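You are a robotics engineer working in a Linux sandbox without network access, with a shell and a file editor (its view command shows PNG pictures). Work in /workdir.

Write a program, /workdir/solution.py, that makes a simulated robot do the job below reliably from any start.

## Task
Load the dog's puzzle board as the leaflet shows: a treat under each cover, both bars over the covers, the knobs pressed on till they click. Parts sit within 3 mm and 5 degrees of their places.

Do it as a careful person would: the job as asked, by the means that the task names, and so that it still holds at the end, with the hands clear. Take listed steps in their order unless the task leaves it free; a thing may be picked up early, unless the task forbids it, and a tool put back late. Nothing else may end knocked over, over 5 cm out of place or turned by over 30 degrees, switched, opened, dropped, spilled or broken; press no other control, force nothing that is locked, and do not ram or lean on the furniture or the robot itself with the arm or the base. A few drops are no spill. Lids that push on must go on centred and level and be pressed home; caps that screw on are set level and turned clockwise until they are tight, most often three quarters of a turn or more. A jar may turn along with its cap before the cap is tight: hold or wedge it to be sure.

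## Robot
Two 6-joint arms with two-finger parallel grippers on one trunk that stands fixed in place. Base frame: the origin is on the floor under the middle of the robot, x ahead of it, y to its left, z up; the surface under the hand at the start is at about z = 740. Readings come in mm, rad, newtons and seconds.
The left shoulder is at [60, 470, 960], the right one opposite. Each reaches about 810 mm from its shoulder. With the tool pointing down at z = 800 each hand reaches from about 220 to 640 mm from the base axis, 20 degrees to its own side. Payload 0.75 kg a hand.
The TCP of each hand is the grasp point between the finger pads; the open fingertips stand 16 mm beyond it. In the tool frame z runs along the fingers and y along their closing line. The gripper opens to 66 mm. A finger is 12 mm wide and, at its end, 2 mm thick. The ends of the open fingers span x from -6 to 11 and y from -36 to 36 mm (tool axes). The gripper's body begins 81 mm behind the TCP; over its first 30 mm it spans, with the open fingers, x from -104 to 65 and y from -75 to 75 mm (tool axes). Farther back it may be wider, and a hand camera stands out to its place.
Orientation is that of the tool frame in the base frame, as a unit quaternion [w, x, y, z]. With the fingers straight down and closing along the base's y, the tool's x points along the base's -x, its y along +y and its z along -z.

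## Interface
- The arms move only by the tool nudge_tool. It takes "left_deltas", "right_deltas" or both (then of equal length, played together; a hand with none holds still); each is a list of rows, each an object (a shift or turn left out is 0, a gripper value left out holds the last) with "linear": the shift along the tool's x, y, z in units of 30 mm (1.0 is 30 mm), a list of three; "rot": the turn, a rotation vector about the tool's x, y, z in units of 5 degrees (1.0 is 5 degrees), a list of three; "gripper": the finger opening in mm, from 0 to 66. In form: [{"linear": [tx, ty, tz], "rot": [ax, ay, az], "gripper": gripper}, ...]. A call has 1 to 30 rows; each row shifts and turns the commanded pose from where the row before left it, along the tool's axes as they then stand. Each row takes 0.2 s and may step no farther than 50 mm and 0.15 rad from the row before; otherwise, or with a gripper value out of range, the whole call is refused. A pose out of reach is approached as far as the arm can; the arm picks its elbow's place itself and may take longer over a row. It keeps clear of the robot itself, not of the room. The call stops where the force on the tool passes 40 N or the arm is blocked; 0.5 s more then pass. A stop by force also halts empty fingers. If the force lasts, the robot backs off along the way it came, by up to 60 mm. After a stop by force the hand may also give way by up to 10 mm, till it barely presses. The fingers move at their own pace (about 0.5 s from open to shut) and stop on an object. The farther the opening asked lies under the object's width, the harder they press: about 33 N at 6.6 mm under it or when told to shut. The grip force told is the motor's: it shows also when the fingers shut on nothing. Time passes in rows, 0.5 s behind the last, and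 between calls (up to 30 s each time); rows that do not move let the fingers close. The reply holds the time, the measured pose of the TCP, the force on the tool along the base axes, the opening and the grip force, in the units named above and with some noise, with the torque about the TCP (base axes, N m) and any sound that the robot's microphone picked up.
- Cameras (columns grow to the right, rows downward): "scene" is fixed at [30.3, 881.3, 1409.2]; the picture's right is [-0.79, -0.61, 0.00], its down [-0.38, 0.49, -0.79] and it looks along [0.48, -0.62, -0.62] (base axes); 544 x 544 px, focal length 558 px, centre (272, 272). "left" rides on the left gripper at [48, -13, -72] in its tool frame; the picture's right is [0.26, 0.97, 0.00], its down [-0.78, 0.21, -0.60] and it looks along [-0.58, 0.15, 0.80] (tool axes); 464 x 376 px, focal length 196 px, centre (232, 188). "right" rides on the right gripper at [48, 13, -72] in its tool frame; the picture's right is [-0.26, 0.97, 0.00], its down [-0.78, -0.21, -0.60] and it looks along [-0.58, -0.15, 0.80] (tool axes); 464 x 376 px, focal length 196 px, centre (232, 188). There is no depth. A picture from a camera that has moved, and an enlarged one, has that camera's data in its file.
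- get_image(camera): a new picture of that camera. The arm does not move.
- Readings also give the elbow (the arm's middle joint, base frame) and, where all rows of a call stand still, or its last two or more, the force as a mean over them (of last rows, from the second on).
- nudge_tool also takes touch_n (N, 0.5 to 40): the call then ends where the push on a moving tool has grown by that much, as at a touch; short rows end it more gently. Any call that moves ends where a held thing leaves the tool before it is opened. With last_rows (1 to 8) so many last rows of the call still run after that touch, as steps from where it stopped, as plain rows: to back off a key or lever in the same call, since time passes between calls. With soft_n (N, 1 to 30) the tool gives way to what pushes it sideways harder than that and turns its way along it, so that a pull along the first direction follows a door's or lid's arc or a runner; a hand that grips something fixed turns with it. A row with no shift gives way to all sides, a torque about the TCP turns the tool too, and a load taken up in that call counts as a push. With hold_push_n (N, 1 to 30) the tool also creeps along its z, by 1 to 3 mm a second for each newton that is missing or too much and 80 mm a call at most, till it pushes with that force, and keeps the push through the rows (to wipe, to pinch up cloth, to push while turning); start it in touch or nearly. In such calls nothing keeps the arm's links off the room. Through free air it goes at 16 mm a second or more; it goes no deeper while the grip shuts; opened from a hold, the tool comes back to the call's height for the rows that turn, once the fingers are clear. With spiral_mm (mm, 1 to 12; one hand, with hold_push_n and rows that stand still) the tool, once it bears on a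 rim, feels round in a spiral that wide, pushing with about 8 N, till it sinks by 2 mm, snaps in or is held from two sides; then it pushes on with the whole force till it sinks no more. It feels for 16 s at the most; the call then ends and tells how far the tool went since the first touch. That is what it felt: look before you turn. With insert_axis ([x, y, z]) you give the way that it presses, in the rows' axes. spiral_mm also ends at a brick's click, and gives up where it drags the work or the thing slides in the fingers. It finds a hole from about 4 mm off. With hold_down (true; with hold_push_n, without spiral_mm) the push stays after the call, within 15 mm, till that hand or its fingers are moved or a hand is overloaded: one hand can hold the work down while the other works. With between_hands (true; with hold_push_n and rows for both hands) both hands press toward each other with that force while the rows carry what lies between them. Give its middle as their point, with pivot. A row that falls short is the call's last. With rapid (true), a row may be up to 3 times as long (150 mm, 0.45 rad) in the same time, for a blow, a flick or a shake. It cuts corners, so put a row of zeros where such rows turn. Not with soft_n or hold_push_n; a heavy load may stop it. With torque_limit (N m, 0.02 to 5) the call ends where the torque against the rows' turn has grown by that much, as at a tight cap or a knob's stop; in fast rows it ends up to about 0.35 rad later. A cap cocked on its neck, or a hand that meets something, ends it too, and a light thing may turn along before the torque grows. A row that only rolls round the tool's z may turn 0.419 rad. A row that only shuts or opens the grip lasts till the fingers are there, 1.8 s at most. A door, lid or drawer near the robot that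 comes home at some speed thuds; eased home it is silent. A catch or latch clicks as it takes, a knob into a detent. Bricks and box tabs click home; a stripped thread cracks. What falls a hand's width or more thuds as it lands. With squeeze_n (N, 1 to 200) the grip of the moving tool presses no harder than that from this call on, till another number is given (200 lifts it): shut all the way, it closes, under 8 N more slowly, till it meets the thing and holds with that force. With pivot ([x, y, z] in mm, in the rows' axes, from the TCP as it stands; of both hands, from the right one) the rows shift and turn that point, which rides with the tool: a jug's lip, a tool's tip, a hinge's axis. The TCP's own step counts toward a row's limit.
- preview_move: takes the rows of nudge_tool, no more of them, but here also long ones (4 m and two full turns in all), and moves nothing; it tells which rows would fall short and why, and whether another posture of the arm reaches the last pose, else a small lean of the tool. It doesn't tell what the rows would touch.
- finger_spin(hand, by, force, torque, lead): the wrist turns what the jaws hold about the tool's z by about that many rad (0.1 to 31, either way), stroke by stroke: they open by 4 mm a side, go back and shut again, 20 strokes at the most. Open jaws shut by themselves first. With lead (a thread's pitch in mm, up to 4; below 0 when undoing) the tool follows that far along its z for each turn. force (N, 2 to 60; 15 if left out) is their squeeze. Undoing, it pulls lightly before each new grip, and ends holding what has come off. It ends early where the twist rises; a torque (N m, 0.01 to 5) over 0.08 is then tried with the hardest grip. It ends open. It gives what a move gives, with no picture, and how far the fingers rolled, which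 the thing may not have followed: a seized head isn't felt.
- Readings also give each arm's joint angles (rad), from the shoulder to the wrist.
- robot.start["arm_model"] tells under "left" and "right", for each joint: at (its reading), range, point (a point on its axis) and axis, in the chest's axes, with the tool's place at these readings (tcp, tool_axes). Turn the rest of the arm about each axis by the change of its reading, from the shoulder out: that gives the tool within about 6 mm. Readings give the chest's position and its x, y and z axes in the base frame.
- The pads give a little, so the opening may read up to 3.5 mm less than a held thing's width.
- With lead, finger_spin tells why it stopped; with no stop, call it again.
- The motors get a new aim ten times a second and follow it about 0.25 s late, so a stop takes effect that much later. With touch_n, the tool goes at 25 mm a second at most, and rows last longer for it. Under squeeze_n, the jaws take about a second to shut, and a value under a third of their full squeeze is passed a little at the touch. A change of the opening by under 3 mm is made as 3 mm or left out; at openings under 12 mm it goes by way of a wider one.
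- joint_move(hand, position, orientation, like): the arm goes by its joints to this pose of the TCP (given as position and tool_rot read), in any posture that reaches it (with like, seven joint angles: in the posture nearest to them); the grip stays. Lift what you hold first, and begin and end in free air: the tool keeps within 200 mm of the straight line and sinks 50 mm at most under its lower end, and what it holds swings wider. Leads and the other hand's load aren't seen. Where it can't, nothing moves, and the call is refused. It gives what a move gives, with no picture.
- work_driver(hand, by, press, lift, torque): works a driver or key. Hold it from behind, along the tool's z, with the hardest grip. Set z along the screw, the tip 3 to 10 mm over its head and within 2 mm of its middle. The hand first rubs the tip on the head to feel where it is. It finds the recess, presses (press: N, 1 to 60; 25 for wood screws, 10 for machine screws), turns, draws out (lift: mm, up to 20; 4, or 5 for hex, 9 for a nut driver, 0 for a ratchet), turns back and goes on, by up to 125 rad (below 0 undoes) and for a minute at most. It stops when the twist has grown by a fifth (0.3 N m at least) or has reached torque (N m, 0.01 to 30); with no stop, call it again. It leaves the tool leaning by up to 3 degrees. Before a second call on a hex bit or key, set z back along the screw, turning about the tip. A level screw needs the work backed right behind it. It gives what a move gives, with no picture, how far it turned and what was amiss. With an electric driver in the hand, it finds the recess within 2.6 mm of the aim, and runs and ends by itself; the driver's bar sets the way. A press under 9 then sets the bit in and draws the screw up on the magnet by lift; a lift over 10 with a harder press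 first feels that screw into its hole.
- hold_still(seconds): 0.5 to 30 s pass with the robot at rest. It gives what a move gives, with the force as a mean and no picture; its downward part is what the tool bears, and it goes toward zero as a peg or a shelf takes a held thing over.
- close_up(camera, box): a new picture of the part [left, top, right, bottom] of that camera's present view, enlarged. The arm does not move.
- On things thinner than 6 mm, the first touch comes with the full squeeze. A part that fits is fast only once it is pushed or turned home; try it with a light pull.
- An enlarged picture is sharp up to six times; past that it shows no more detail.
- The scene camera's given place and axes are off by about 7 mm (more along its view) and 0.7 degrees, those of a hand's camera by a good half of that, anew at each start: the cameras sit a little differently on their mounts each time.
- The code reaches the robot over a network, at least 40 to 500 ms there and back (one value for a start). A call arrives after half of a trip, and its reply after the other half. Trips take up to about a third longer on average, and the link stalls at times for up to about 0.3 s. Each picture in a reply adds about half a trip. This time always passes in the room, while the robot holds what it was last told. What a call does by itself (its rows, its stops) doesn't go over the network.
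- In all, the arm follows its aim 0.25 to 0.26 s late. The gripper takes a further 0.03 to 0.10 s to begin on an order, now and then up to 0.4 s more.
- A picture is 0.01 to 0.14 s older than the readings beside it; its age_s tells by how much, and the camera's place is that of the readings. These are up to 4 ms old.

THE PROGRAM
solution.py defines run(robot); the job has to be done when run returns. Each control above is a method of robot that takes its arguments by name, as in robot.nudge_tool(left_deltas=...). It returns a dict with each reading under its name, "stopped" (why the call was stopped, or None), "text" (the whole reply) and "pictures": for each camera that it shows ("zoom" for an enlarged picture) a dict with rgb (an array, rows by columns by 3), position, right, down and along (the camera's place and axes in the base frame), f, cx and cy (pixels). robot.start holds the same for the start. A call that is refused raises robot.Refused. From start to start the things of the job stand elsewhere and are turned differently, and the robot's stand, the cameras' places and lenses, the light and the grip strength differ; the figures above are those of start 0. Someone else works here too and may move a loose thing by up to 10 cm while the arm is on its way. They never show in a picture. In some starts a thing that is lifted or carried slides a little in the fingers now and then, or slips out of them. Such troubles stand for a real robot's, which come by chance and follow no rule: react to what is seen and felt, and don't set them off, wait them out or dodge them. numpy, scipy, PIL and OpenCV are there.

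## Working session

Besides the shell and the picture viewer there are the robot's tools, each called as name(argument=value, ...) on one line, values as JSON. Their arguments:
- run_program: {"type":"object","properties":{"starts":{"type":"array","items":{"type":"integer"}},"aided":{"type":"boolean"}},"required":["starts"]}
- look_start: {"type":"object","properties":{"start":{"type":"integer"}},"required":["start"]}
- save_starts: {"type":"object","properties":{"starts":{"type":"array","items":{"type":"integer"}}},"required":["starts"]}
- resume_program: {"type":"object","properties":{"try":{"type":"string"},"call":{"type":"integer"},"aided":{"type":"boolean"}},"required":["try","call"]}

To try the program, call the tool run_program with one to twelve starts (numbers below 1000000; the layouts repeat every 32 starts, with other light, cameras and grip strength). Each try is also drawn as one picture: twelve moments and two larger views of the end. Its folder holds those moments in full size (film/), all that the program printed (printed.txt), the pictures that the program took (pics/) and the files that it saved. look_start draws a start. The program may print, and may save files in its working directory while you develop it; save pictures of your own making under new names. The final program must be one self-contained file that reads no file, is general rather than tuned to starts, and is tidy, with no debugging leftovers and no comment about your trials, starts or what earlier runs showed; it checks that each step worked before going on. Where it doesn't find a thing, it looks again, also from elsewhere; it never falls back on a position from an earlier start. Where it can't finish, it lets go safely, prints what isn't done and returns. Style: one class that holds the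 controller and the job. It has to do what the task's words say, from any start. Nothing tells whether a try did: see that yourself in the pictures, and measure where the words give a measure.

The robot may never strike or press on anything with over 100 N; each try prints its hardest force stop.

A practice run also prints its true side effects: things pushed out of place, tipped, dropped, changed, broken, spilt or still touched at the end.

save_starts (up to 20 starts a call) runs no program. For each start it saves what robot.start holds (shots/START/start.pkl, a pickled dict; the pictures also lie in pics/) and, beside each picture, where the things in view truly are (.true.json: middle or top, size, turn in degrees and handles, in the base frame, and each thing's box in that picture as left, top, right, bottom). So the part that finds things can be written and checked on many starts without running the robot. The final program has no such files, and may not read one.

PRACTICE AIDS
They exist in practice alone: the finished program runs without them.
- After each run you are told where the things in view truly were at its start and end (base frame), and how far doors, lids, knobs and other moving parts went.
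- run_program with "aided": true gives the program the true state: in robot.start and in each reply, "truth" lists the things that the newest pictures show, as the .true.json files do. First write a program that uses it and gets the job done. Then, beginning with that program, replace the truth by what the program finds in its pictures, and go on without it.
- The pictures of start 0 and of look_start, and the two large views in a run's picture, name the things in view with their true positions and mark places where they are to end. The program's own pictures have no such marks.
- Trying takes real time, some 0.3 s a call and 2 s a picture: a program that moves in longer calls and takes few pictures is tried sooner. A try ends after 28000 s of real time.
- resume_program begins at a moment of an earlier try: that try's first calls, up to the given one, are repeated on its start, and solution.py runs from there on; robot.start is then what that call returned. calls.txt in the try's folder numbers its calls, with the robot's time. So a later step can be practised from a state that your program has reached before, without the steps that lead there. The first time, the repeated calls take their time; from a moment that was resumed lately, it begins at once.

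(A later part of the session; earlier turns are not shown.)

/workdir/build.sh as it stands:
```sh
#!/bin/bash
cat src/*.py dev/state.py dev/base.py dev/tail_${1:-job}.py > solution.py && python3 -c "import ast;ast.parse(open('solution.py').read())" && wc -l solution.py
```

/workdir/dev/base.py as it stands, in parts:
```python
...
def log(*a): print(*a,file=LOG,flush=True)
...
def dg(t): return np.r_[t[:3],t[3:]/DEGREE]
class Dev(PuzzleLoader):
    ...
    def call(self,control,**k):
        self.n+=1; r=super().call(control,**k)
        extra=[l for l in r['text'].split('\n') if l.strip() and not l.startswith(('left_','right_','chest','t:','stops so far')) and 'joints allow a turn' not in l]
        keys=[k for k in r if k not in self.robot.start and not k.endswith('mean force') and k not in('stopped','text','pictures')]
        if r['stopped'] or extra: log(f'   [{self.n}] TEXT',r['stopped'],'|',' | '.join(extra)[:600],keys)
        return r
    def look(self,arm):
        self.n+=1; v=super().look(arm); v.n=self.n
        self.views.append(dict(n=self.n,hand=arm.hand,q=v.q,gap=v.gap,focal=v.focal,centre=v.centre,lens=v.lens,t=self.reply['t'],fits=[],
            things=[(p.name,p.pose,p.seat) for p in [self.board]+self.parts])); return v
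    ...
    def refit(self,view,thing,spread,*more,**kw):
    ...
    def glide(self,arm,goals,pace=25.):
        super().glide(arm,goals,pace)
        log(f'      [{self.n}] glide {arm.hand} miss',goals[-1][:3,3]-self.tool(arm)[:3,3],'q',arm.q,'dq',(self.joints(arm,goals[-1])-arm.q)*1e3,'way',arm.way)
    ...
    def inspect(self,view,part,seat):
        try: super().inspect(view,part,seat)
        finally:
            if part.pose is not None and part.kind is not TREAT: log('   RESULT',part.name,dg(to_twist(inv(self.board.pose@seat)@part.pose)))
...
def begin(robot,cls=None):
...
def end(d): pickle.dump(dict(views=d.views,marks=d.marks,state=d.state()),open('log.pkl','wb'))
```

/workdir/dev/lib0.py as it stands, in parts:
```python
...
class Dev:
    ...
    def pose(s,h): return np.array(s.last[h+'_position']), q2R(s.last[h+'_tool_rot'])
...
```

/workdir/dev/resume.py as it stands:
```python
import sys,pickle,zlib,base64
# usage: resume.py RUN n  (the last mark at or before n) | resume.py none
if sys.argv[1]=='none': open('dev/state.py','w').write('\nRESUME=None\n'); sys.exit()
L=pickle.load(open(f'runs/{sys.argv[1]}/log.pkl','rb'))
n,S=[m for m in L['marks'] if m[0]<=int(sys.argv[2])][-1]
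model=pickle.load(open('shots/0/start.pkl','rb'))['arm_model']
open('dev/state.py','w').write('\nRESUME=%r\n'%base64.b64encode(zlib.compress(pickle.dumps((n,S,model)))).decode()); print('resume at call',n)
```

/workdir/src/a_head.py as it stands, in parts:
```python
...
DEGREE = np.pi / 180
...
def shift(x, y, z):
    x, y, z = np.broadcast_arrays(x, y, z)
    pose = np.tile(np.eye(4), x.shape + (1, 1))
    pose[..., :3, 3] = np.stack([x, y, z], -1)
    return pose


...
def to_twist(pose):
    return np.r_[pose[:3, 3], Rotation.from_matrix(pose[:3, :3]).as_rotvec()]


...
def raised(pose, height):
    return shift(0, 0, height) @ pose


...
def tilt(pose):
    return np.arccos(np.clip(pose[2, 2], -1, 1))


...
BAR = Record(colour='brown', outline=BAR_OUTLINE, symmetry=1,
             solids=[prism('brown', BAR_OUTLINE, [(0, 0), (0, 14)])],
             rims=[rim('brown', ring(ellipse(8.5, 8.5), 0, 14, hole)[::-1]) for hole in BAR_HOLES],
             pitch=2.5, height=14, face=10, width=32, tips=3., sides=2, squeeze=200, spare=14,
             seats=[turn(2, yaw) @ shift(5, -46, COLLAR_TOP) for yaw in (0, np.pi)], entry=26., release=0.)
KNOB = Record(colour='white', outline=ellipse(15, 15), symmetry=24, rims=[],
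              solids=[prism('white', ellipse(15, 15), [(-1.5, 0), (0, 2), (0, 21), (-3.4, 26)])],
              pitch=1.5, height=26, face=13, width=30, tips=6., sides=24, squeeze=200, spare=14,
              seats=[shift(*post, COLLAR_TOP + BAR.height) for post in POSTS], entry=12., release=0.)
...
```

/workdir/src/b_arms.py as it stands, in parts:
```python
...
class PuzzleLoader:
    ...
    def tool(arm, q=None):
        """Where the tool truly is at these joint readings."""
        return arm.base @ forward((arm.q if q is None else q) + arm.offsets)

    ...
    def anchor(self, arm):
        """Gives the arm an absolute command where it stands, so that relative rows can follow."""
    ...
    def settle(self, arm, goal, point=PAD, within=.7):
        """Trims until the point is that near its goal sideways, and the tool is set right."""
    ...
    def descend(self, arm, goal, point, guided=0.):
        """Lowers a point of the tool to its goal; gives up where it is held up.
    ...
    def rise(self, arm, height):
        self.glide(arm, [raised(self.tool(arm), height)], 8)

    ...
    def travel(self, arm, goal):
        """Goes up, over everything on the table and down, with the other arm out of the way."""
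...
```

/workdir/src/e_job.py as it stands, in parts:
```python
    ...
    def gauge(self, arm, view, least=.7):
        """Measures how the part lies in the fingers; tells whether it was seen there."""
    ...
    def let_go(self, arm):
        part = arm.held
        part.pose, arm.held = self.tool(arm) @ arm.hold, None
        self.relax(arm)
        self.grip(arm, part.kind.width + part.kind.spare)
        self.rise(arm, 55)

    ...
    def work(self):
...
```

```bash
cd /workdir && cut -c1-420 runs/019_start3/log.txt | grep -vE "^(right_|chest|left_joint|left_elbow)" | head -150
```

```text
[567] FIT knob left [116.0 -46.0  58.0] lean 21
      [568] glide left miss [1.0 0.3 5.9] q [-1.2  0.7  1.3  0.0  0.9  0.1] dq [  1.5 -13.6   6.5   0.6  -4.1  -1.2] way [-1.0 -1.0  1.0 -1.0 -1.0  1.0]
   [569] refit knob True score 0.98 share 0.83 n1 moved [-0.3 -0.0  0.0  0.0  0.2 -0.1] z 104.8
   [569] refit board True score 0.97 share 0.38 n1 moved [ 1.3 -0.1  0.5  0.6 -0.0 -0.0] z -0.1
      [570] glide left miss [-0.7 -1.2  3.4] q [-1.2  0.7  1.3  0.1  0.8  0.0] dq [-0.9 -7.7  4.7 -4.0 -7.6  2.8] way [-1.0  1.0  1.0  1.0 -1.0 -1.0]
   [571] refit knob True score 0.98 share 0.84 n1 moved [-0.2 -0.1  0.1 -0.5  0.1  0.2] z 82.0
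   [571] refit board True score 0.91 share 0.29 n1 moved [-0.3 -0.2 -0.1  0.1  0.1  0.1] z -0.2
      [572] trim [-0.5 -1.1 -7.9 -0.3 -0.5 -0.2] -> [ 0.0 -0.1 -0.8 -0.5 -0.0  0.1] dq [ -4.9  12.9   1.8  12.9 -14.7  -5.2] daim [ -3.8  15.1   0.0   8.7 -13.6  -3.7] F [0.0 0.0 1.0]
      [573] trim [ 0.0 -0.1 -8.4 -0.5 -0.0  0.1] -> [-0.6  0.9 -1.2  0.7 -0.3 -0.4] dq [  4.3   4.0  23.9 -12.7 -46.6   0.0] daim [  6.3   0.0  35.2  -8.4 -56.2  -0.9] F [ 0.0 -1.0  2.0]
      [574] trim [ 0.0  0.0 -9.6  0.0  0.0  0.0] -> [-0.7  0.9 -5.7  0.4  0.1 -0.0] dq [  0.8   6.2   4.9  -0.3 -17.8   0.0] daim [  0.0  18.1   0.0   0.3 -13.2  -0.4] F [1.0 2.0 7.0]
   [576] TEXT None | the left tool went since the first touch: [-1.1, 2.0, -0.9] ["left joints allow a turn about the tool's z of", 'the left tool went since the first touch']
PUSH 10 [-0.9  2.7 -8.4] [-0.5 -0.0  1.3] [-5.4 10.9 10.0] [-2.18, 1.47, 9.02] t 1069.4
t: 1069.4
left_position: [274.8, -75.5, 818.2]
left_tool_rot: [0.182, 0.577, 0.791, -0.092]
left_wrist_force: [-5.4, 10.9, 10.0]
left_mean force: [-2.18, 1.47, 9.02]
left_ft_torque: [-0.09, 0.0, -0.01]
left_finger_gap: 28.8
left_finger_force: 31.0
left joints allow a turn about the tool's z of: [2.967, -2.967]
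the left tool went since the first touch: [-1.1, 2.0, -0.9]
   [577] refit knob True score 1.00 share 0.67 n1 moved [-1.3  0.5  0.6  1.0  1.4 -0.0] z 56.1
hold [-1.3  0.5  0.6  1.0  1.4 -0.0] off [ 1.4  0.3  2.2 -0.0 -1.4 -1.9]
   [578] TEXT None | heard: snap ["left joints allow a turn about the tool's z of", 'heard']
PUSH 18 [ 0.1  0.1 -1.8] [-0.0 -0.0 -1.4] [-7.0 14.8 19.8] [-7.2, 14.0, 18.25] t 1072.8
t: 1072.8
left_position: [274.7, -75.8, 816.5]
left_tool_rot: [0.181, 0.586, 0.784, -0.095]
left_wrist_force: [-7.0, 14.8, 19.8]
left_mean force: [-7.2, 14.0, 18.25]
left_ft_torque: [0.14, 0.05, -0.04]
left_finger_gap: 28.8
left_finger_force: 31.0
left joints allow a turn about the tool's z of: [2.967, -2.967]
heard: snap
   [579] refit knob True score 1.00 share 0.43 n1 moved [-0.5  0.3  0.4  0.5  0.8  0.0] z 55.1
hold [-0.5  0.3  0.4  0.5  0.8  0.0] off [ 1.6  0.1  3.7  0.5 -1.5 -0.6]
PUSH 26 [ 1.3 -2.4 -3.0] [-0.7 -0.5  0.1] [-12.4  24.2  29.6] [-9.85, 18.45, 24.21] t 1076.1
t: 1076.1
left_position: [275.7, -78.7, 814.0]
left_tool_rot: [0.189, 0.585, 0.783, -0.096]
left_wrist_force: [-12.4, 24.2, 29.6]
left_mean force: [-9.85, 18.45, 24.21]
left_ft_torque: [0.52, 0.2, 0.04]
left_finger_gap: 28.1
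left_finger_force: 30.9
left joints allow a turn about the tool's z of: [2.967, -2.967]
   [581] refit knob True score 1.00 share 0.38 n1 moved [ 0.2  0.2  1.2  0.3  1.4 -0.0] z 53.7
hold [ 0.2  0.2  1.2  0.3  1.4 -0.0] off [-0.1 -0.0  7.1  0.2 -2.4 -0.7]
      [584] grip 44 -> 44.2 0.0 moved [0.8 0.7 0.3]
      [585] glide left miss [ 0.2 -1.2  0.4] q [-1.2  0.7  1.3  0.1  0.8  0.1] dq [ -2.6  -3.3   8.0   9.0 -17.6 -14.3] way [ 0.0 -1.0 -1.0 -1.0  1.0  1.0]
   [586] refit board True score 0.99 share 0.37 n1 moved [-2.0 -1.1 -0.1  0.1 -0.0 -0.3] z -0.3
   [586] refit knob True score 1.00 share 1.48 n1 moved [-0.1  0.3 -2.0  0.8 -0.6  0.3] z 56.0
   RESULT knob [-0.1  0.3 -2.0  0.8 -0.6  0.3]
[586] APPROACH knob left at [745.1 376.0 739.3] 5 lean 30 gap 52 t 1082.9
      [588] glide left miss [ 0.9 -2.7  3.0] q [-0.1  1.1  0.6  0.0  0.9  0.2] dq [ -6.5  -4.1   1.0  11.5  -6.0 -11.3] way [ 1.0  1.0  1.0 -1.0 -1.0  1.0]
      [589] grip 52 -> 52.1 0.1 moved [-1.3  0.8 -4.4]
   [590] refit knob True score 1.00 share 1.48 n1 moved [ 2.2 -1.1 -2.4 -0.0 -0.1 -0.7] z -3.4
      [591] glide left miss [-0.2 -0.4  0.7] q [-0.1  1.1  0.6 -0.0  0.8  0.2] dq [ -0.9  -7.2  13.9   0.8 -11.4   1.8] way [-1.0  1.0 -1.0 -1.0 -1.0  1.0]
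   [592] refit knob True score 1.00 share 1.46 n1 moved [ 0.6 -0.3 -0.7  0.0  0.1  0.6] z -4.1
      [593] trim [-0.3 -0.9 -3.5  0.1 -0.2  0.4] -> [ 0.7  0.8  0.1  0.7 -0.3 -0.1] dq [ -1.4   2.4   7.2  -5.4  -8.2 -11.6] daim [  0.0   5.9   0.0  -5.8  -4.8 -14.3] F [-9.0  2.0  2.0]
      [594] trim [ 0.7  0.8 -9.0  0.7 -0.3 -0.1] -> [-2.5  0.4 -6.0  0.2  0.8  0.5] dq [ -0.2   7.4   1.5   4.9 -26.7  13.0] daim [  0.0  15.6   0.0  10.9 -18.3  10.6] F [ 1.0 -0.0  0.0]
      [595] glide left miss [ 1.2  0.4 -0.1] q [-0.1  1.1  0.6  0.0  0.9  0.2] dq [  0.4  -2.7   9.0   1.0 -15.7  -0.4] way [-1.0 -1.0 -1.0  1.0  1.0 -1.0]
[595] SETBACK the fingers were held up at the knob
[595] APPROACH knob left at [748.0 374.8 736.2] 5 lean 35 gap 52 t 1101.1
      [596] glide left miss [-1.0 -1.4  1.8] q [-0.2  1.0  0.8  0.3  0.7 -0.3] dq [ -1.8 -10.3  15.6  -0.6  -9.3  -1.0] way [-1.0  1.0  1.0  1.0 -1.0 -1.0]
      [597] grip 52 -> 52.1 0.0 moved [-0.2 -0.1 -0.5]
   [598] refit knob True score 1.00 share 1.48 n1 moved [-0.5  0.5  0.2  0.1  0.0 -0.5] z -4.0
      [599] glide left miss [ 1.3 -0.4 -0.9] q [-0.2  1.1  0.8  0.3  0.7 -0.3] dq [  0.8   0.9   5.1  -1.1 -17.1   5.1] way [-1.0  1.0  1.0  1.0 -1.0 -1.0]
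   [600] refit knob True score 1.00 share 1.48 n1 moved [ 0.7  0.1 -0.2  0.1  0.1 -0.5] z -4.2
      [601] trim [ 1.5 -1.1 -4.3 -0.0 -0.5 -0.9] -> [ 0.4  2.1  0.6 -0.1  0.3  0.6] dq [ -1.5   4.3  14.2  -4.6 -35.8  21.4] daim [  0.0   9.0   0.0  -7.3 -18.5  21.9] F [ 2.0 -1.0  2.0]
      [602] trim [ 0.4  2.1 -8.8 -0.1  0.3  0.6] -> [ 2.5 -0.9  4.1 -0.6 -0.2 -0.2] dq [ -0.1  19.8   1.7  24.0  -7.5 -28.0] daim [  0.0  15.9   0.0  27.8 -14.9 -32.7] F [-5.0  1.0  2.0]
      [603] trim [ 2.5 -0.9 -6.8 -0.6 -0.2 -0.2] -> [-0.2 -0.2 -0.5  0.5  0.7 -0.3] dq [  4.1  14.1  -1.3 -14.0 -31.4   0.0] daim [  8.1  14.3   0.0 -15.2 -31.4  10.0] F [-3.0  1.0  1.0]
      [604] trim [-0.2 -0.2 -7.3  0.5  0.7 -0.3] -> [ 0.7 -1.2  2.1 -0.1  0.5  0.1] dq [  0.1  15.9   0.0  11.0 -12.3   0.0] daim [  0.0  12.6   0.0   8.7 -13.1   1.8] F [-7.0  1.0  2.0]
   arrived [ 1.8  1.2  1.4  0.0 -0.5  0.1]
      [605] grip 0 -> 28.6 31.4 moved [ 1.0 -0.2  0.8]
      [606] glide left miss [ 0.9 -1.1  0.5] q [-0.2  1.0  0.8  0.3  0.7 -0.3] dq [-2.0 -0.3  2.2  5.9 -9.0 -2.8] way [ 1.0 -1.0 -1.0 -1.0  1.0  1.0]
   [607] refit knob False score 0.53 share 0.48 n2 moved [-0.7  1.0  0.8 -0.2  2.9 -0.0] z 47.0
      [608] glide left miss [-0.8  1.7 -0.5] q [-0.7  0.8  1.4  0.6  1.3 -2.3] dq [-0.9 -1.8  9.0  7.2 -2.9 -0.8] way [ 1.0  1.0 -1.0  1.0 -1.0 -1.0]
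      [609] trim [-0.8  1.8 -8.7  0.4 -0.0 -0.3] -> [-1.5 -0.1 -1.1 -0.2  0.2 -0.3] dq [  0.1  18.3  -1.2  11.2  -8.9 -11.0] daim [ 0.0 19.5  0.0  5.9 -8.7 -2.0] F [-3.0  3.0  1.0]
      [610] trim [-1.5 -0.1 -9.9 -0.2  0.2 -0.3] -> [ 0.0  1.2 -0.0  0.2 -0.3 -0.1] dq [  0.0  18.3  -1.4  -7.1 -18.2   0.0] daim [  0.0  19.0   0.0  -9.0 -15.8  -0.4] F [-2.0  1.0  2.0]
      [612] grip 44 -> 43.7 0.0 moved [ 0.4 -0.2 -0.5]
      [613] glide left miss [ 0.2  0.7 -1.5] q [-0.7  0.7  1.4  0.5  1.4 -2.3] dq [ 0.5  0.6  4.7  3.2 -6.9 -2.5] way [ 0.0 -1.0 -1.0 -1.0  1.0  1.0]
   [614] refit knob True score 1.00 share 1.46 n1 moved [-0.1  2.9 -1.3 -0.0 -0.0  0.5] z -3.3
[614] APPROACH knob left at [448.3 262.5 737.1] 84 lean 0 gap 52 t 1133.8
      [616] glide left miss [0.2 1.0 0.4] q [-0.5  0.5  1.7  0.0  1.0  0.5] dq [ 0.3 -0.5 -0.6  5.2  2.9 -3.3] way [ 1.0  1.0  1.0 -1.0 -1.0  1.0]
      [617] grip 52 -> 51.6 0.1 moved [-0.5  0.3 -1.9]
   [618] refit knob True score 1.00 share 1.41 n1 moved [-0.8 -0.7  0.2 -0.2 -0.1 -0.8] z -3.0
      [619] glide left miss [ 0.0  1.2 -1.1] q [-0.5  0.6  1.7  0.0  0.9  0.5] dq [ 2.9  1.6  1.4 -1.5 -1.6  0.9] way [-1.0  1.0  1.0  1.0 -1.0  1.0]
   [620] refit knob True score 1.00 share 1.41 n1 moved [-0.2  0.1 -0.2 -0.1  0.0 -0.1] z -3.3
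      [621] trim [ 0.2  0.9 -4.1 -0.1 -0.0  0.1] -> [ 0.2 -0.8  0.6 -0.6 -0.1 -0.4] dq [  0.2  10.9  -0.4   8.7  -5.0 -13.8] daim [  0.0   9.3   0.0   5.4  -6.8 -12.5] F [ 1.0 -1.0  1.0]
      [622] trim [ 0.2 -0.8 -8.8 -0.6 -0.1 -0.4] -> [ 1.3 -0.1 -0.1 -0.3 -0.3  0.3] dq [  0.1  16.7   5.4  -7.0 -22.3  17.0] daim [  0.0  19.8   0.0  -9.3 -19.7  16.5] F [ 0.0 -0.0  1.0]
      [623] trim [ 1.3 -0.1 -8.9 -0.3 -0.3  0.3] -> [ 0.9  0.3  0.2 -0.2 -0.2  0.0] dq [ -0.1  20.2   0.6  -0.0 -22.7  -5.0] daim [  0.0  20.0   0.0   9.8 -23.8 -15.9] F [-0.0  2.0  1.0]
      [624] trim [ 0.9  0.3 -8.7 -0.2 -0.2  0.0] -> [ 0.7 -1.4  1.2 -0.7 -0.1 -0.1] dq [ -0.3  22.3   0.1  11.9 -19.0 -11.0] daim [  0.0  19.5   0.0   4.7 -21.6  -4.1] F [-1.0  0.0  2.0]
   arrived [ 1.4  0.2  1.3 -0.4  0.7 -0.1]
      [625] grip 0 -> 29.0 31.3 moved [ 1.2 -0.4 -0.0]
      [626] glide left miss [ 0.7  0.0 -0.1] q [-0.5  0.5  1.7  0.1  0.9  0.5] dq [ 1.4  0.8 -1.2 -1.9 -1.2  3.3] way [-1.0 -1.0 -1.0  1.0  1.0 -1.0]
   [627] refit knob True score 1.00 share 0.78 n1 moved [ 0.3 -1.2  0.2  0.6 -0.4 -0.4] z 47.1
[627] FIT knob left [-116.0   46.0   58.0] lean 1
      [628] glide left miss [-0.3 -2.0  2.4] q [-0.9  0.3  1.8  0.1  1.0  0.1] dq [-0.8 -1.3 -7.4 -7.5  7.2  4.8] way [-1.0 -1.0  1.0  1.0 -1.0 -1.0]
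   [629] refit knob True score 1.00 share 0.79 n1 moved [ 0.0  0.2 -0.1  1.1 -0.1 -0.3] z 107.3
   [629] refit board True score 0.93 share 0.29 n1 moved [-0.9  0.3 -0.2 -0.1 -0.1 -0.3] z -0.4
      [630] glide left miss [ 0.7 -0.1 -1.2] q [-0.9  0.3  1.8  0.1  0.9  0.1] dq [ 2.1  4.2 -2.2 -2.3 -1.2  3.5] way [-1.0  1.0  1.0  1.0 -1.0 -1.0]
   [631] refit knob True score 1.00 share 0.79 n1 moved [ 0.1  0.2  0.0  0.5 -0.2  0.2] z 85.1
   [631] refit board True score 0.95 share 0.28 n1 moved [ 0.1 -0.1  0.2 -0.1 -0.1 -0.0] z -0.3
      [632] trim [ 0.9 -0.3 -6.1 -0.4 -0.3 -0.3] -> [ 0.6 -0.5  0.7 -0.8 -0.4  0.1] dq [ -0.7  16.7   0.3   4.0 -11.1   3.7] daim [  0.0  14.9   0.0   2.9 -12.8  10.3] F [1.0 0.0 2.0]
      [633] trim [ 0.6 -0.5 -5.4 -0.8 -0.4  0.1] -> [ 0.3 -0.7 -0.1 -0.7 -0.7 -0.0] dq [  3.9  12.3   1.1  -7.1 -10.4   5.0] daim [  7.6  12.9   0.0 -10.7 -11.9   2.5] F [-0.0  0.0  2.0]
      [634] trim [ 0.3 -0.7 -8.0 -0.7 -0.7 -0.0] -> [-1.1  0.8 -1.2  0.7  0.5 -0.2] dq [ -0.1   1.4  27.4   3.0 -60.6  -7.0] daim [ -6.4   0.0  32.4   9.5 -61.9 -12.2] F [ 1.0 -0.0  2.0]
      [635] trim [ 0.0  0.0 -9.3 -0.0  0.0 -0.0] -> [ 1.3 -0.0  0.1 -0.3 -0.3 -0.0] dq [ -1.9  21.4   3.3   0.0 -17.6  -3.0] daim [  0.0  22.9   0.0   0.5 -15.8  -0.8] F [1.0 0.0 1.0]
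   [637] TEXT stopped in row 10 (left hand): it sank and bears again, or is held from two sides; the commanded pose is now the measured one | the left tool went since the first touch: [-0.4, 0.1, -1.2] | heard: snap | stopped in row 10 (left hand): it sank and bears again, or is held from two sides; the commanded pose is now the measured one ["left joints allow a turn about the tool's z of", 'the left tool went since
PUSH 10 [ 0.3 -0.4 -2.0] [-0.1 -0.5  0.2] [-1.3 -0.1 -0.6] [-1.58, 2.33, 10.29] t 1175.7
t: 1175.7
left_position: [338.3, 165.5, 817.1]
left_tool_rot: [0.043, 0.486, 0.873, 0.015]
left_wrist_force: [-1.3, -0.1, -0.6]
left_mean force: [-1.58, 2.33, 10.29]
left_ft_torque: [-0.12, 0.04, -0.01]
left_finger_gap: 29.0
left_finger_force: 31.4
left joints allow a turn about the tool's z of: [2.967, -3.142]
the left tool went since the first touch: [-0.4, 0.1, -1.2]
heard: snap
stopped in row 10 (left hand): it sank and bears again, or is held from two sides; the commanded pose is now the measured one
   [638] refit knob True score 1.00 share 0.76 n1 moved [ 0.9  0.3  0.7 -0.3 -2.2 -0.6] z 55.6
hold [ 0.9  0.3  0.7 -0.3 -2.2 -0.6] off [-0.3 -1.0  2.0 -0.2 -0.9 -0.5]
PUSH 18 [ 2.2 -2.2 -3.8] [-0.6 -0.5 -0.0] [-5.6  6.2 19.7] [-6.47, 6.4, 17.12] t 1179.0
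t: 1179.0
left_position: [340.2, 163.3, 813.5]
left_tool_rot: [0.05, 0.487, 0.872, 0.012]
left_wrist_force: [-5.6, 6.2, 19.7]
left_mean force: [-6.47, 6.4, 17.12]
left_ft_torque: [-0.05, 0.33, -0.02]
left_finger_gap: 28.8
left_finger_force: 30.4
left joints allow a turn about the tool's z of: [2.967, -3.142]
   [640] refit knob True score 1.00 share 0.78 n1 moved [ 2.1  2.0  3.5  1.1 -0.9 -0.6] z 55.1
hold [ 2.1  2.0  3.5  1.1 -0.9 -0.6] off [-3.0 -0.9  6.1 -0.2 -1.7 -0.6]
PUSH 26 [ 0.4 -0.2  0.0] [-0.1 -0.1 -0.1] [-8.4  7.5 22.2] [-9.23, 9.45, 26.66] t 1182.4
t: 1182.4
left_position: [340.4, 163.2, 813.4]
left_tool_rot: [0.05, 0.486, 0.872, 0.012]
left_wrist_force: [-8.4, 7.5, 22.2]
left_mean force: [-9.23, 9.45, 26.66]
left_ft_torque: [-0.08, 0.48, -0.04]
left_finger_gap: 28.8
left_finger_force: 30.8
left joints allow a turn about the tool's z of: [2.967, -3.142]
   [642] refit knob True score 1.00 share 0.76 n1 moved [ 0.2  0.4  0.2  0.6 -0.4 -0.6] z 55.1
hold [ 0.2  0.4  0.2  0.6 -0.4 -0.6] off [-3.1 -0.9  6.2 -0.2 -1.8 -0.6]
```

```bash
cd /workdir && cat > dev/tail_spiral.py <<'E'
class X(Dev):
    def fit(self,arm,seat):
        part, kind = arm.held, arm.held.kind
        if kind is KNOB: raise KeyError
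        log(f'[{self.n}] FIT {part.name} {arm.hand}',seat[:3,3],f'lean {180-tilt(arm.hold)/DEGREE:.0f}')
        off=np.eye(4)
        def over(height): return off@raised(self.board.pose @ seat, height) @ inv(arm.hold)
        def measure(least):
            view = self.look(arm); self.gauge(arm, view, least); self.refit(view, self.board, (8, 2, .7, 3),.55)
        def state(tag): log(tag,dg(to_twist(inv(self.board.pose@seat)@self.tool(arm)@arm.hold)),'world',(self.tool(arm)@arm.hold-self.board.pose@seat)[:3,3],'F',arm.force,'t',self.reply['t'])
        def height(): return (self.tool(arm) @ arm.hold - self.board.pose @ seat)[2, 3]
        self.travel(arm, over(kind.entry + 40)); measure(.7)
        for trial in range(3):
            a=self.dice.uniform(0,7); r=(2.5,3.5,3)[trial]+1.5*(kind is BAR); off=np.eye(4)
            self.glide(arm, [over(kind.entry + 15)], 10); measure(.9)
            off=shift(r*np.cos(a),r*np.sin(a),0)
            point = arm.hold[:3, 3]
            self.descend(arm, over(kind.entry + 4), point)
            self.settle(arm, over(max(height(), kind.entry + 4)), point, 1.1)
            state('BEFORE')
            self.descend(arm, over(kind.release), point, kind.entry); state('DOWN')
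            if height()>3:
                self.call('nudge_tool',hold_push_n=8,insert_axis=(-self.tool(arm)[2,:3]).tolist(),spiral_mm=4,**{arm.hand+'_deltas':[{}]*5})
                state('SPIRAL'); self.anchor(arm); measure(.7); state('SEEN')
            if trial<2: self.rise(arm,kind.entry+15)
        if height() > kind.release + 3:
            self.rise(arm, kind.entry + 20)
            raise RuntimeError(f'the {part.name} did not go in')
        self.let_go(arm)
        self.inspect(self.look(arm), part, seat)
def run(robot):
    d=begin(robot,X)
    try: d.work()
    except Exception as e: print('ERR',traceback.format_exc()[-200:]); log('ERR',e)
    end(d)
E
python3 dev/resume.py 016_start3 312 && ./build.sh spiral
```

```text
resume at call 312
1359 solution.py
```

resume_program(try="016_start3", call=312)

```text
start 3: the program ran to its end; ended at 1455 s after 431 calls; force stops 0; side effects: none; picture: runs/020_start3/film.png
truly, at the start (base frame, mm): puzzle board middle [540.0, 58.0, 775.0], turned -90.0 degrees; dog treat middle [482.0, -292.0, 752.0], turned -96.0 degrees; dog treat middle [472.0, -339.0, 752.0], turned -115.0 degrees; dog treat middle [529.0, -303.0, 752.0], turned -99.0 degrees; dog treat middle [519.0, -350.0, 752.0], turned -88.0 degrees; dog treat middle [576.0, -314.0, 752.0], turned -108.0 degrees; dog treat middle [565.0, -360.0, 752.0], turned -93.0 degrees; round cover middle [593.0, 299.0, 759.0], turned -101.0 degrees; square cover middle [447.0, 362.0, 759.0], turned -115.0 degrees; triangle cover middle [543.0, 429.0, 759.0], turned 20.0 degrees; hexagon cover middle [653.0, 452.0, 759.0], turned -150.0 degrees; oval cover middle [490.0, 562.0, 759.0], turned 169.0 degrees; pentagon cover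 middle [341.0, 467.0, 759.0], turned 153.0 degrees; lock bar middle [503.0, -139.0, 747.0], turned 175.0 degrees; lock bar middle [555.0, -200.0, 747.0], turned 180.0 degrees; lock knob middle [752.0, 377.0, 753.0], turned 79.0 degrees
truly, at the end (base frame, mm): puzzle board middle [311.0, 47.0, 775.0], turned -82.0 degrees; round cover middle [252.0, 146.0, 789.0], turned 103.0 degrees; square cover middle [262.0, 70.0, 789.0], turned -173.0 degrees; triangle cover middle [278.0, -5.0, 789.0], turned -82.0 degrees; hexagon cover middle [371.0, -51.0, 789.0], turned 158.0 degrees; oval cover middle [360.0, 24.0, 789.0], turned 99.0 degrees; pentagon cover middle [348.0, 97.0, 789.0], turned 133.0 degrees; lock bar middle [266.0, 35.0, 790.0], turned -83.0 degrees; lock bar middle [559.0, -186.0, 747.0], turned 172.0 degrees; lock knob middle [752.0, 377.0, 753.0], turned 79.0 degrees; lock knob middle [682.0, 322.0, 753.0], turned -65.0 degrees; treat tray middle [524.0, -326.0, 746.0], turned -103.0 degrees; leaflet middle [819.0, 58.0, 873.0], turned -91.0 degrees
the oval cover did not go in
the round cover does not sit right
the round cover is not where it was
the right arm was stopped: stopped in row 6 (right hand): the held thing left the tool; the commanded pose is now the measured one
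the bar is not where it was
the right arm cannot reach there
the right arm cannot reach there
the right arm cannot reach there
the right arm cannot reach there
the right arm cannot reach there
the right arm cannot reach there
the right arm cannot reach there
the right arm cannot reach there
the right arm cannot reach there
the right arm cannot reach there
```

```bash
cd /workdir && grep -E "FIT|BEFORE|DOWN|SPIRAL|SEEN|TEXT|RESULT|SETBACK" runs/020_start3/log.txt | sed 's/; the commanded pose is now the measured one//g; s/\["left.*//; s/\["right.*//' | cut -c1-210 | head -170
```

```text
[312] FIT square cover left [-30.0 -46.0  30.0] lean 1
BEFORE [ 1.9 -1.1 12.6 -0.6 -0.4  0.0] world [-0.8 -2.0 12.6] F [-0.5 -1.0  2.9] t 630.4
DOWN [ 1.1 -0.5  0.4 -0.7 -0.0  0.0] world [-0.3 -1.1  0.4] F [-0.1  0.9  2.3] t 633.4
BEFORE [-3.8  0.0 13.5  0.6 -0.5  0.2] world [-0.4  3.9 13.4] F [ 1.0 -0.9  1.3] t 639.9
DOWN [ 0.5 -0.4  5.6  0.6 -1.2 -0.4] world [-0.3 -0.6  5.6] F [-0.1  0.8  9.2] t 643.0
   [327] TEXT None | the left tool went since the first touch: [1.9, -1.9, -6.2] 
SPIRAL [ 2.1  0.6 -0.8 -0.6 -0.1 -1.4] world [ 0.9 -2.0 -0.8] F [-8.0  8.1  6.9] t 660.1
SEEN [-6.0 -1.0  6.0 -1.1  7.2  5.0] world [-1.7  5.8  6.0] F [-1.0  0.8 -0.4] t 661.2
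BEFORE [-0.5  2.9 14.1 -0.1  0.1  0.0] world [ 2.9  0.8 14.1] F [ 2.0 -4.3 -1.3] t 667.7
DOWN [ 0.1  3.2  8.8 -0.1 -0.0 -0.1] world [3.2 0.3 8.8] F [-1.6 -0.6  4.2] t 670.5
   [336] TEXT stopped in row 5 (left hand): it sank and bears again, or is held from two sides | the left tool went since the first touch: [-1.9, 0.2, -11.2] | stopped in row 5 (left hand): it sank and bears ag
SPIRAL [ 0.0  1.1 -2.9  0.1 -0.4  0.6] world [ 1.1  0.1 -2.9] F [ 0.7 -0.3  2.5] t 683.1
SEEN [-0.7  0.4 -0.5  1.0  0.4  0.3] world [ 0.3  0.7 -0.5] F [-0.2  1.2 -1.0] t 684.1
   RESULT square cover [-0.6 -0.0  0.3 -0.1  0.7  0.5]
[354] FIT triangle cover left [ 46.0 -46.0  30.0] lean 1
BEFORE [-1.7 -2.8 13.8 -0.1  0.4  0.1] world [-2.9  1.3 13.8] F [-0.9  3.3  0.0] t 724.5
DOWN [ 0.2 -0.5 -0.7  0.3  0.5 -0.3] world [-0.4 -0.2 -0.7] F [-2.0  4.8  2.1] t 728.7
BEFORE [-1.0  3.3 13.7 -0.4  0.1 -0.0] world [ 3.2  1.5 13.7] F [ 1.4 -3.2 -2.3] t 739.0
DOWN [ 1.2  3.8  7.0 -0.3 -0.4 -0.0] world [ 4.0 -0.7  7.0] F [-3.1  4.4  8.1] t 742.2
   [376] TEXT stopped in row 5 (left hand): it sank and bears again, or is held from two sides | the left tool went since the first touch: [-3.4, -1.1, -11.5] | stopped in row 5 (left hand): it sank and bears a
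SPIRAL [ 2.0  0.1 -4.6 -0.8 -0.2  0.2] world [ 0.4 -2.0 -4.6] F [-0.7  2.4  1.9] t 755.7
SEEN [ 1.8 -0.4 -0.8  1.7 -0.3  3.3] world [-0.2 -1.8 -0.8] F [0.4 0.7 0.0] t 756.8
BEFORE [-2.9 -1.3 12.8 -0.3  0.3  0.4] world [-1.5  2.7 12.8] F [-0.2 -1.8  0.3] t 764.0
DOWN [-0.3 -0.5  6.3 -0.1 -0.3 -0.1] world [-0.5  0.2  6.3] F [-1.0  1.2 10.0] t 767.1
   [386] TEXT stopped in row 5 (left hand): it sank and bears again, or is held from two sides | the left tool went since the first touch: [0.0, -2.1, -6.6] | stopped in row 5 (left hand): it sank and bears aga
SPIRAL [ 1.4 -0.4 -0.4  0.4  0.8 -1.3] world [-0.2 -1.4 -0.4] F [-1.1  1.2  1.9] t 775.6
SEEN [-0.1 -0.7  0.8 -1.8  0.6  0.9] world [-0.7  0.1  0.8] F [-1.2  1.7 -0.4] t 776.8
   RESULT triangle cover [ 0.2  0.3 -0.1 -0.4 -1.8 -0.0]
[404] FIT oval cover left [30.0 46.0 30.0] lean 2
BEFORE [-2.5  2.0 11.3  0.8  0.6  0.0] world [-1.5 -2.8 11.3] F [-1.2  2.3  0.4] t 816.6
DOWN [-2.8  0.4  6.4  0.6  0.6 -0.0] world [ 0.1 -2.8  6.4] F [-4.3  7.4  8.6] t 819.5
   [413] TEXT stopped in row 5 (left hand): it sank and bears again, or is held from two sides | the left tool went since the first touch: [0.1, -0.2, -5.1] | stopped in row 5 (left hand): it sank and bears aga
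SPIRAL [-3.0  0.5  1.3  0.4  0.7  0.1] world [-0.0 -3.1  1.3] F [-0.7  0.0  2.7] t 827.2
SEEN [-2.6  1.3  4.7  0.6  1.6 -5.8] world [-0.9 -2.8  4.7] F [-2.1  2.2 -0.3] t 828.2
BEFORE [ 1.4 -3.0 13.1 -0.1 -0.2  0.0] world [ 2.9  1.8 13.1] F [-2.0  2.3  1.1] t 836.6
DOWN [-2.5 -4.5  8.0 -0.3  0.7  0.2] world [ 4.9 -1.9  8.0] F [-2.1  1.7  8.4] t 839.7
   [424] TEXT stopped in row 5 (left hand): it sank and bears again, or is held from two sides | the left tool went since the first touch: [-5.6, -0.4, -12.3] | stopped in row 5 (left hand): it sank and bears a
SPIRAL [-2.1  0.8 -4.0 -0.3  0.3 -0.1] world [-0.6 -2.2 -4.0] F [ 0.5 -0.7  5.1] t 856.1
SEEN [ 0.1  1.5 -0.4  1.9 -1.8 -7.8] world [-1.5 -0.2 -0.4] F [-0.7  1.6 -1.7] t 857.2
BEFORE [ 1.5 -2.8 12.5 -0.3 -0.6 -0.1] world [ 2.7  1.8 12.5] F [-2.0  2.2  1.1] t 864.5
DOWN [-2.1 -0.9  5.1 -0.0  0.1  0.4] world [ 1.2 -2.0  5.1] F [-3.1  2.7  9.9] t 867.6
   [434] TEXT stopped in row 5 (left hand): it sank and bears again, or is held from two sides | the left tool went since the first touch: [-0.8, 1.2, -1.9] | stopped in row 5 (left hand): it sank and bears aga
SPIRAL [-0.6  0.0  3.3  0.6 -0.1 -2.4] world [ 0.1 -0.6  3.3] F [-1.1  1.9  7.4] t 880.2
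SEEN [ 0.5  2.3  4.1  0.8 -1.5 -0.1] world [-2.3  0.1  4.1] F [-2.0  1.4  0.1] t 881.2
[437] SETBACK the oval cover did not go in
[437] FIT oval cover left [30.0 46.0 30.0] lean 5
BEFORE [ 1.3  2.2 14.2  0.5 -0.3 -0.1] world [-2.2  1.0 14.2] F [-2.8  3.4  0.6] t 892.0
DOWN [-0.8  0.1  4.4 -0.1 -0.2  0.5] world [ 0.0 -0.8  4.4] F [-3.6  5.6 12.4] t 896.4
   [447] TEXT stopped in row 5 (left hand): it sank and bears again, or is held from two sides | the left tool went since the first touch: [-0.5, -0.5, -5.5] | stopped in row 5 (left hand): it sank and bears ag
SPIRAL [-1.3  0.8 -1.2 -0.4 -0.1  0.2] world [-0.6 -1.4 -1.2] F [ 2.1 -1.6  4.0] t 902.7
SEEN [ 1.0  2.4  1.2  1.1 -1.8 -5.2] world [-2.5  0.7  1.2] F [-1.5  3.5 -1.3] t 903.8
BEFORE [ 3.1 -0.8 13.3 -0.0  0.1  0.1] world [ 0.5  3.2 13.3] F [ 3.8 -6.6 -0.9] t 909.7
DOWN [ 2.5 -2.2  6.9 -0.1  0.3 -0.0] world [1.9 2.8 6.9] F [-1.9  3.2  9.8] t 912.8
   [456] TEXT stopped in row 5 (left hand): it sank and bears again, or is held from two sides | the left tool went since the first touch: [-0.2, -4.0, -8.6] | stopped in row 5 (left hand): it sank and bears ag
SPIRAL [-1.9 -1.1 -1.4  0.6  0.7  0.7] world [ 1.3 -1.8 -1.4] F [-1.6  2.1  1.9] t 929.2
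SEEN [ 0.6  2.3  3.1 -0.0 -0.9 -0.3] world [-2.3  0.3  3.1] F [-1.5  3.1 -0.8] t 930.2
BEFORE [ 1.7  2.6 12.9 -0.2  0.3 -0.1] world [-2.7  1.3 13.0] F [ 1.2 -2.4 -1.3] t 940.0
DOWN [-1.6  2.1  7.7 -0.1  1.0 -0.0] world [-1.8 -1.9  7.7] F [-4.0  8.4 10.5] t 943.2
   [468] TEXT stopped in row 5 (left hand): it sank and bears again, or is held from two sides | the left tool went since the first touch: [1.4, 1.4, -8.3] | stopped in row 5 (left hand): it sank and bears agai
SPIRAL [-0.6  0.1 -0.6 -1.5  0.5  2.8] world [ 0.0 -0.6 -0.6] F [ 1.9 -1.7  7.5] t 950.1
SEEN [ 1.8  3.1  2.1  0.6 -1.0 -1.5] world [-3.3  1.4  2.2] F [-1.6  2.3 -1.5] t 951.2
   RESULT oval cover [ 0.5  0.3 -0.4 -2.7 -0.8  1.9]
[486] FIT round cover left [-106.0  -46.0   30.0] lean 4
BEFORE [-1.2 -2.6 12.6 -0.0  0.9  0.1] world [-2.7  0.1 12.7] F [-0.6  3.0  0.1] t 987.3
DOWN [ 1.5 -1.4  2.9  0.1 -1.0  0.1] world [-0.7 -1.9  2.9] F [-1.9  0.7 15.1] t 991.6
BEFORE [-3.0  2.7 12.8  0.2 -0.2  0.1] world [ 1.6  3.8 12.8] F [ 0.7 -0.6  1.4] t 998.2
DOWN [ 0.7 -0.4  0.2 -0.2 -0.6 -0.5] world [-0.1 -0.8  0.2] F [-3.1 -1.3  9.7] t 1003.6
BEFORE [-2.5 -1.2 12.5  0.0  0.1  0.0] world [-1.8  1.8 12.6] F [ 0.5 -0.6  1.0] t 1013.3
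DOWN [-1.2 -0.4  1.2 -0.4 -0.1  0.0] world [-0.8  0.9  1.3] F [-0.5  4.6 14.6] t 1018.9
   RESULT round cover [-2.5  0.8  3.3 -0.0 -2.0  0.7]
[519] SETBACK the round cover does not sit right
[522] SETBACK the round cover is not where it was
[534] FIT pentagon cover left [-46.0  46.0  30.0] lean 6
BEFORE [ 2.5  1.9 12.8  0.5 -0.4  0.1] world [ 2.7  1.5 12.8] F [-1.2  1.0  0.8] t 1058.7
DOWN [ 3.1  0.4  7.1  0.3 -0.6  0.1] world [ 3.1 -0.1  7.2] F [-3.6  3.8 14.8] t 1061.8
   [543] TEXT stopped in row 5 (left hand): it sank and bears again, or is held from two sides | the left tool went since the first touch: [-2.4, -1.0, -12.4] | stopped in row 5 (left hand): it sank and bears a
SPIRAL [ 0.8 -1.6 -5.1 -0.3 -0.7 -0.2] world [ 0.5 -1.7 -5.1] F [-2.5  2.5 -0.4] t 1072.1
SEEN [ 1.1 -0.6 -0.3  2.0  0.9  0.2] world [ 1.0 -0.8 -0.3] F [-0.3  1.3 -2.4] t 1073.2
BEFORE [ 2.1 -2.5 11.9  0.4 -0.0  0.2] world [ 1.5 -2.7 12.0] F [-3.4  3.1 -0.1] t 1081.9
DOWN [ 5.0 -4.9  7.9 -0.0 -0.6 -0.2] world [ 4.0 -5.7  8.0] F [-4.9  7.6 13.8] t 1085.0
   [554] TEXT stopped in row 5 (left hand): it sank and bears again, or is held from two sides | the left tool went since the first touch: [-2.8, 4.1, -8.3] | stopped in row 5 (left hand): it sank and bears aga
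SPIRAL [ 1.4 -1.6 -0.2 -0.1 -0.3 -0.4] world [ 1.1 -1.9 -0.2] F [-1.8  2.7  1.5] t 1099.2
SEEN [ 1.0 -0.7  0.8  0.1 -0.1  1.4] world [ 0.9 -0.9  0.8] F [-2.5  1.8 -0.9] t 1100.2
BEFORE [-0.0 -3.4 13.9 -0.5 -0.2 -0.4] world [-0.8 -3.3 13.9] F [ 4.1 -4.5 -1.6] t 1106.1
DOWN [ 1.7 -2.9  6.9 -0.4 -0.6  0.1] world [ 1.1 -3.1  6.9] F [-1.1  3.8 12.8] t 1109.2
   [563] TEXT stopped in row 5 (left hand): it sank and bears again, or is held from two sides | the left tool went since the first touch: [-0.4, 1.0, -7.4] | stopped in row 5 (left hand): it sank and bears aga
SPIRAL [ 0.8 -1.7 -0.5  0.1 -0.5  0.5] world [ 0.5 -1.8 -0.5] F [-1.2  0.3  2.5] t 1113.1
SEEN [-0.7 -1.5  1.0  0.0  1.0  0.4] world [-1.0 -1.4  1.0] F [-2.3  3.0 -1.7] t 1114.2
   RESULT pentagon cover [-0.4 -0.2  0.7  0.1 -1.7 -0.5]
[581] FIT hexagon cover left [106.0  46.0  30.0] lean 16
BEFORE [-0.3 -3.1 11.8  0.0 -0.0 -0.3] world [-1.5 -2.7 11.8] F [-0.2  0.8  1.9] t 1155.8
DOWN [ 2.0 -2.4  6.3 -0.1 -0.3  0.2] world [ 0.9 -3.0  6.3] F [-2.1  7.5  7.1] t 1158.6
   [592] TEXT stopped in row 5 (left hand): it sank and bears again, or is held from two sides | the left tool went since the first touch: [-1.0, 3.1, -6.2] | stopped in row 5 (left hand): it sank and bears aga
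SPIRAL [-0.0  0.4  0.2  0.5  0.1  0.6] world [0.1 0.4 0.2] F [-0.7  1.0  1.5] t 1165.6
SEEN [-0.3  0.2  2.4 -1.0 -2.7  0.4] world [-0.2  0.3  2.4] F [-1.6  3.7 -0.6] t 1166.7
BEFORE [ 2.8  3.2 13.0 -0.2 -0.0  0.3] world [ 3.7  1.9 13.0] F [-5.3  7.5  0.4] t 1172.6
DOWN [ 6.6 -0.1  7.6 -0.9 -0.7 -0.2] world [ 6.1 -2.6  7.6] F [-3.4  3.8  5.5] t 1175.5
   [601] TEXT None | the left tool went since the first touch: [-3.5, -0.7, -6.2] 
SPIRAL [ 4.7 -2.3  1.1 -1.0 -1.7 -0.1] world [ 3.5 -3.9  1.1] F [-5.6 11.5  8.1] t 1192.8
SEEN [ 4.4 -0.7  6.1 -0.8 -0.5  2.1] world [ 3.8 -2.3  6.1] F [-3.1  5.8  0.0] t 1193.9
BEFORE [-1.4  2.9 11.5 -0.2 -0.3 -0.1] world [-0.3  3.1 11.5] F [ 0.6 -1.6  1.4] t 1201.3
DOWN [-1.1  2.5  6.5 -0.5 -0.2 -0.2] world [-0.1  2.7  6.5] F [-3.1  3.8  6.3] t 1204.3
   [611] TEXT stopped in row 5 (left hand): it sank and bears again, or is held from two sides | the left tool went since the first touch: [1.3, -1.9, -8.5] | stopped in row 5 (left hand): it sank and bears aga
SPIRAL [ 1.3  0.6 -1.9 -1.5 -1.2  0.1] world [ 1.4  0.1 -1.9] F [ 0.7 -1.4  3.0] t 1208.4
SEEN [ 0.6  1.2 -0.4 -0.9 -0.0 -0.4] world [ 1.0  0.9 -0.4] F [-1.5  3.8 -1.2] t 1209.4
   RESULT hexagon cover [ 0.1  0.2 -0.6  0.0 -0.0 -0.0]
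[656] FIT round cover left [-106.0  -46.0   30.0] lean 5
BEFORE [ 0.8 -2.6 12.4 -0.6 -0.1  0.1] world [-2.0 -1.6 12.4] F [-0.1  0.2  1.7] t 1305.5
DOWN [-0.4 -0.2 -0.3 -0.7  0.3  0.2] world [-0.3  0.3 -0.3] F [1.8 0.8 2.1] t 1308.4
BEFORE [-1.1  2.8 13.4 -0.1  0.0  0.0] world [ 2.3  2.3 13.4] F [ 0.2 -1.2  1.4] t 1315.0
DOWN [ 0.5  0.9  1.9 -0.3 -0.2 -0.5] world [ 1.0 -0.1  1.9] F [-4.0  1.4 14.5] t 1319.3
BEFORE [-2.1  0.1 14.1 -0.6 -0.0 -0.2] world [-0.6  2.1 14.1] F [-1.4  1.1  1.7] t 1328.7
DOWN [ 0.3  0.4  0.7  0.1 -0.7 -0.1] world [ 0.5 -0.1  0.7] F [ 3.6 -5.5  7.4] t 1333.0
   RESULT round cover [-0.5 -0.3  1.3  0.4 -0.2  1.2]
[696] FIT bar right [  5.0 -46.0  44.0] lean 1
BEFORE [-1.6 -4.3 29.4 -0.5 -0.6  0.1] world [-4.8  0.9 29.3] F [-0.4 -1.9 -0.2] t 1373.4
DOWN [-3.5 -3.3 26.3  0.1  0.3  0.3] world [-4.0  2.9 26.2] F [-0.7 -0.5 16.4] t 1375.1
   [704] TEXT stopped in row 5 (right hand): it sank and bears again, or is held from two sides | the right tool went since the first touch: [5.3, -4.8, -26.2] | stopped in row 5 (right hand): it sank and bears
SPIRAL [1.6 1.1 0.0 0.4 1.9 0.0] world [ 1.3 -1.5  0.0] F [-0.7 -1.3  1.5] t 1384.0
SEEN [ 1.5 -0.6  2.9  1.7 -0.4 -0.1] world [-0.4 -1.6  2.8] F [-1.3 -3.1 -2.0] t 1385.1
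BEFORE [-2.1 -4.8 28.4  0.2 -0.3  0.3] world [-5.4  1.3 28.4] F [-0.7 -3.0  0.5] t 1394.3
DOWN [-2.1 -4.2 28.3  0.4 -0.3  0.3] world [-4.8  1.3 28.3] F [-1.3 -3.8 12.0] t 1396.0
   [714] TEXT stopped in row 5 (right hand): it sank and bears again, or is held from two sides | the right tool went since the first touch: [5.9, -4.5, -27.0] | stopped in row 5 (right hand): it sank and bears
SPIRAL [ 2.8  0.6  1.3  0.5  1.3 -0.7] world [ 1.0 -2.7  1.3] F [-0.2 -1.3  1.6] t 1405.1
SEEN [ 1.9 -0.4  2.6  0.6 -0.3 -0.3] world [-0.1 -2.0  2.6] F [ 0.4 -1.9 -2.2] t 1406.2
BEFORE [-2.8  3.1 29.0 -0.4 -0.6 -0.4] world [ 2.3  3.1 29.1] F [ 0.0 -3.7  0.0] t 1415.5
DOWN [-3.7  3.4 26.0  0.2  0.4  0.2] world [ 2.5  4.0 26.0] F [-0.9 -0.4 16.5] t 1417.1
   [724] TEXT stopped in row 5 (right hand): it sank and bears again, or is held from two sides | the right tool went since the first touch: [1.0, -6.1, -26.0] | stopped in row 5 (right hand): it sank and bears
SPIRAL [1.9 3.3 0.2 1.4 2.8 0.3] world [ 3.6 -1.4  0.2] F [-0.4 -1.3  1.8] t 1426.5
SEEN [ 2.1  0.8  1.4  0.4 -0.4 -0.8] world [ 1.1 -2.0  1.4] F [-1.9 -3.2 -0.3] t 1427.6
   RESULT bar [ 2.3  0.3 -0.5  0.6  0.2 -0.4]
   [740] TEXT stopped in row 6 (right hand): the held thing left the tool | stopped in row 6 (right hand): the held thing left the tool 
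[742] SETBACK the right arm was stopped: stopped in row 6 (right hand): the held thing left the tool
[743] SETBACK the bar is not where it was
[743] SETBACK the right arm cannot reach there
[743] SETBACK the right arm cannot reach there
[743] SETBACK the right arm cannot reach there
[743] SETBACK the right arm cannot reach there
[743] SETBACK the right arm cannot reach there
[743] SETBACK the right arm cannot reach there
[743] SETBACK the right arm cannot reach there
[743] SETBACK the right arm cannot reach there
[743] SETBACK the right arm cannot reach there
[743] SETBACK the right arm cannot reach there
```

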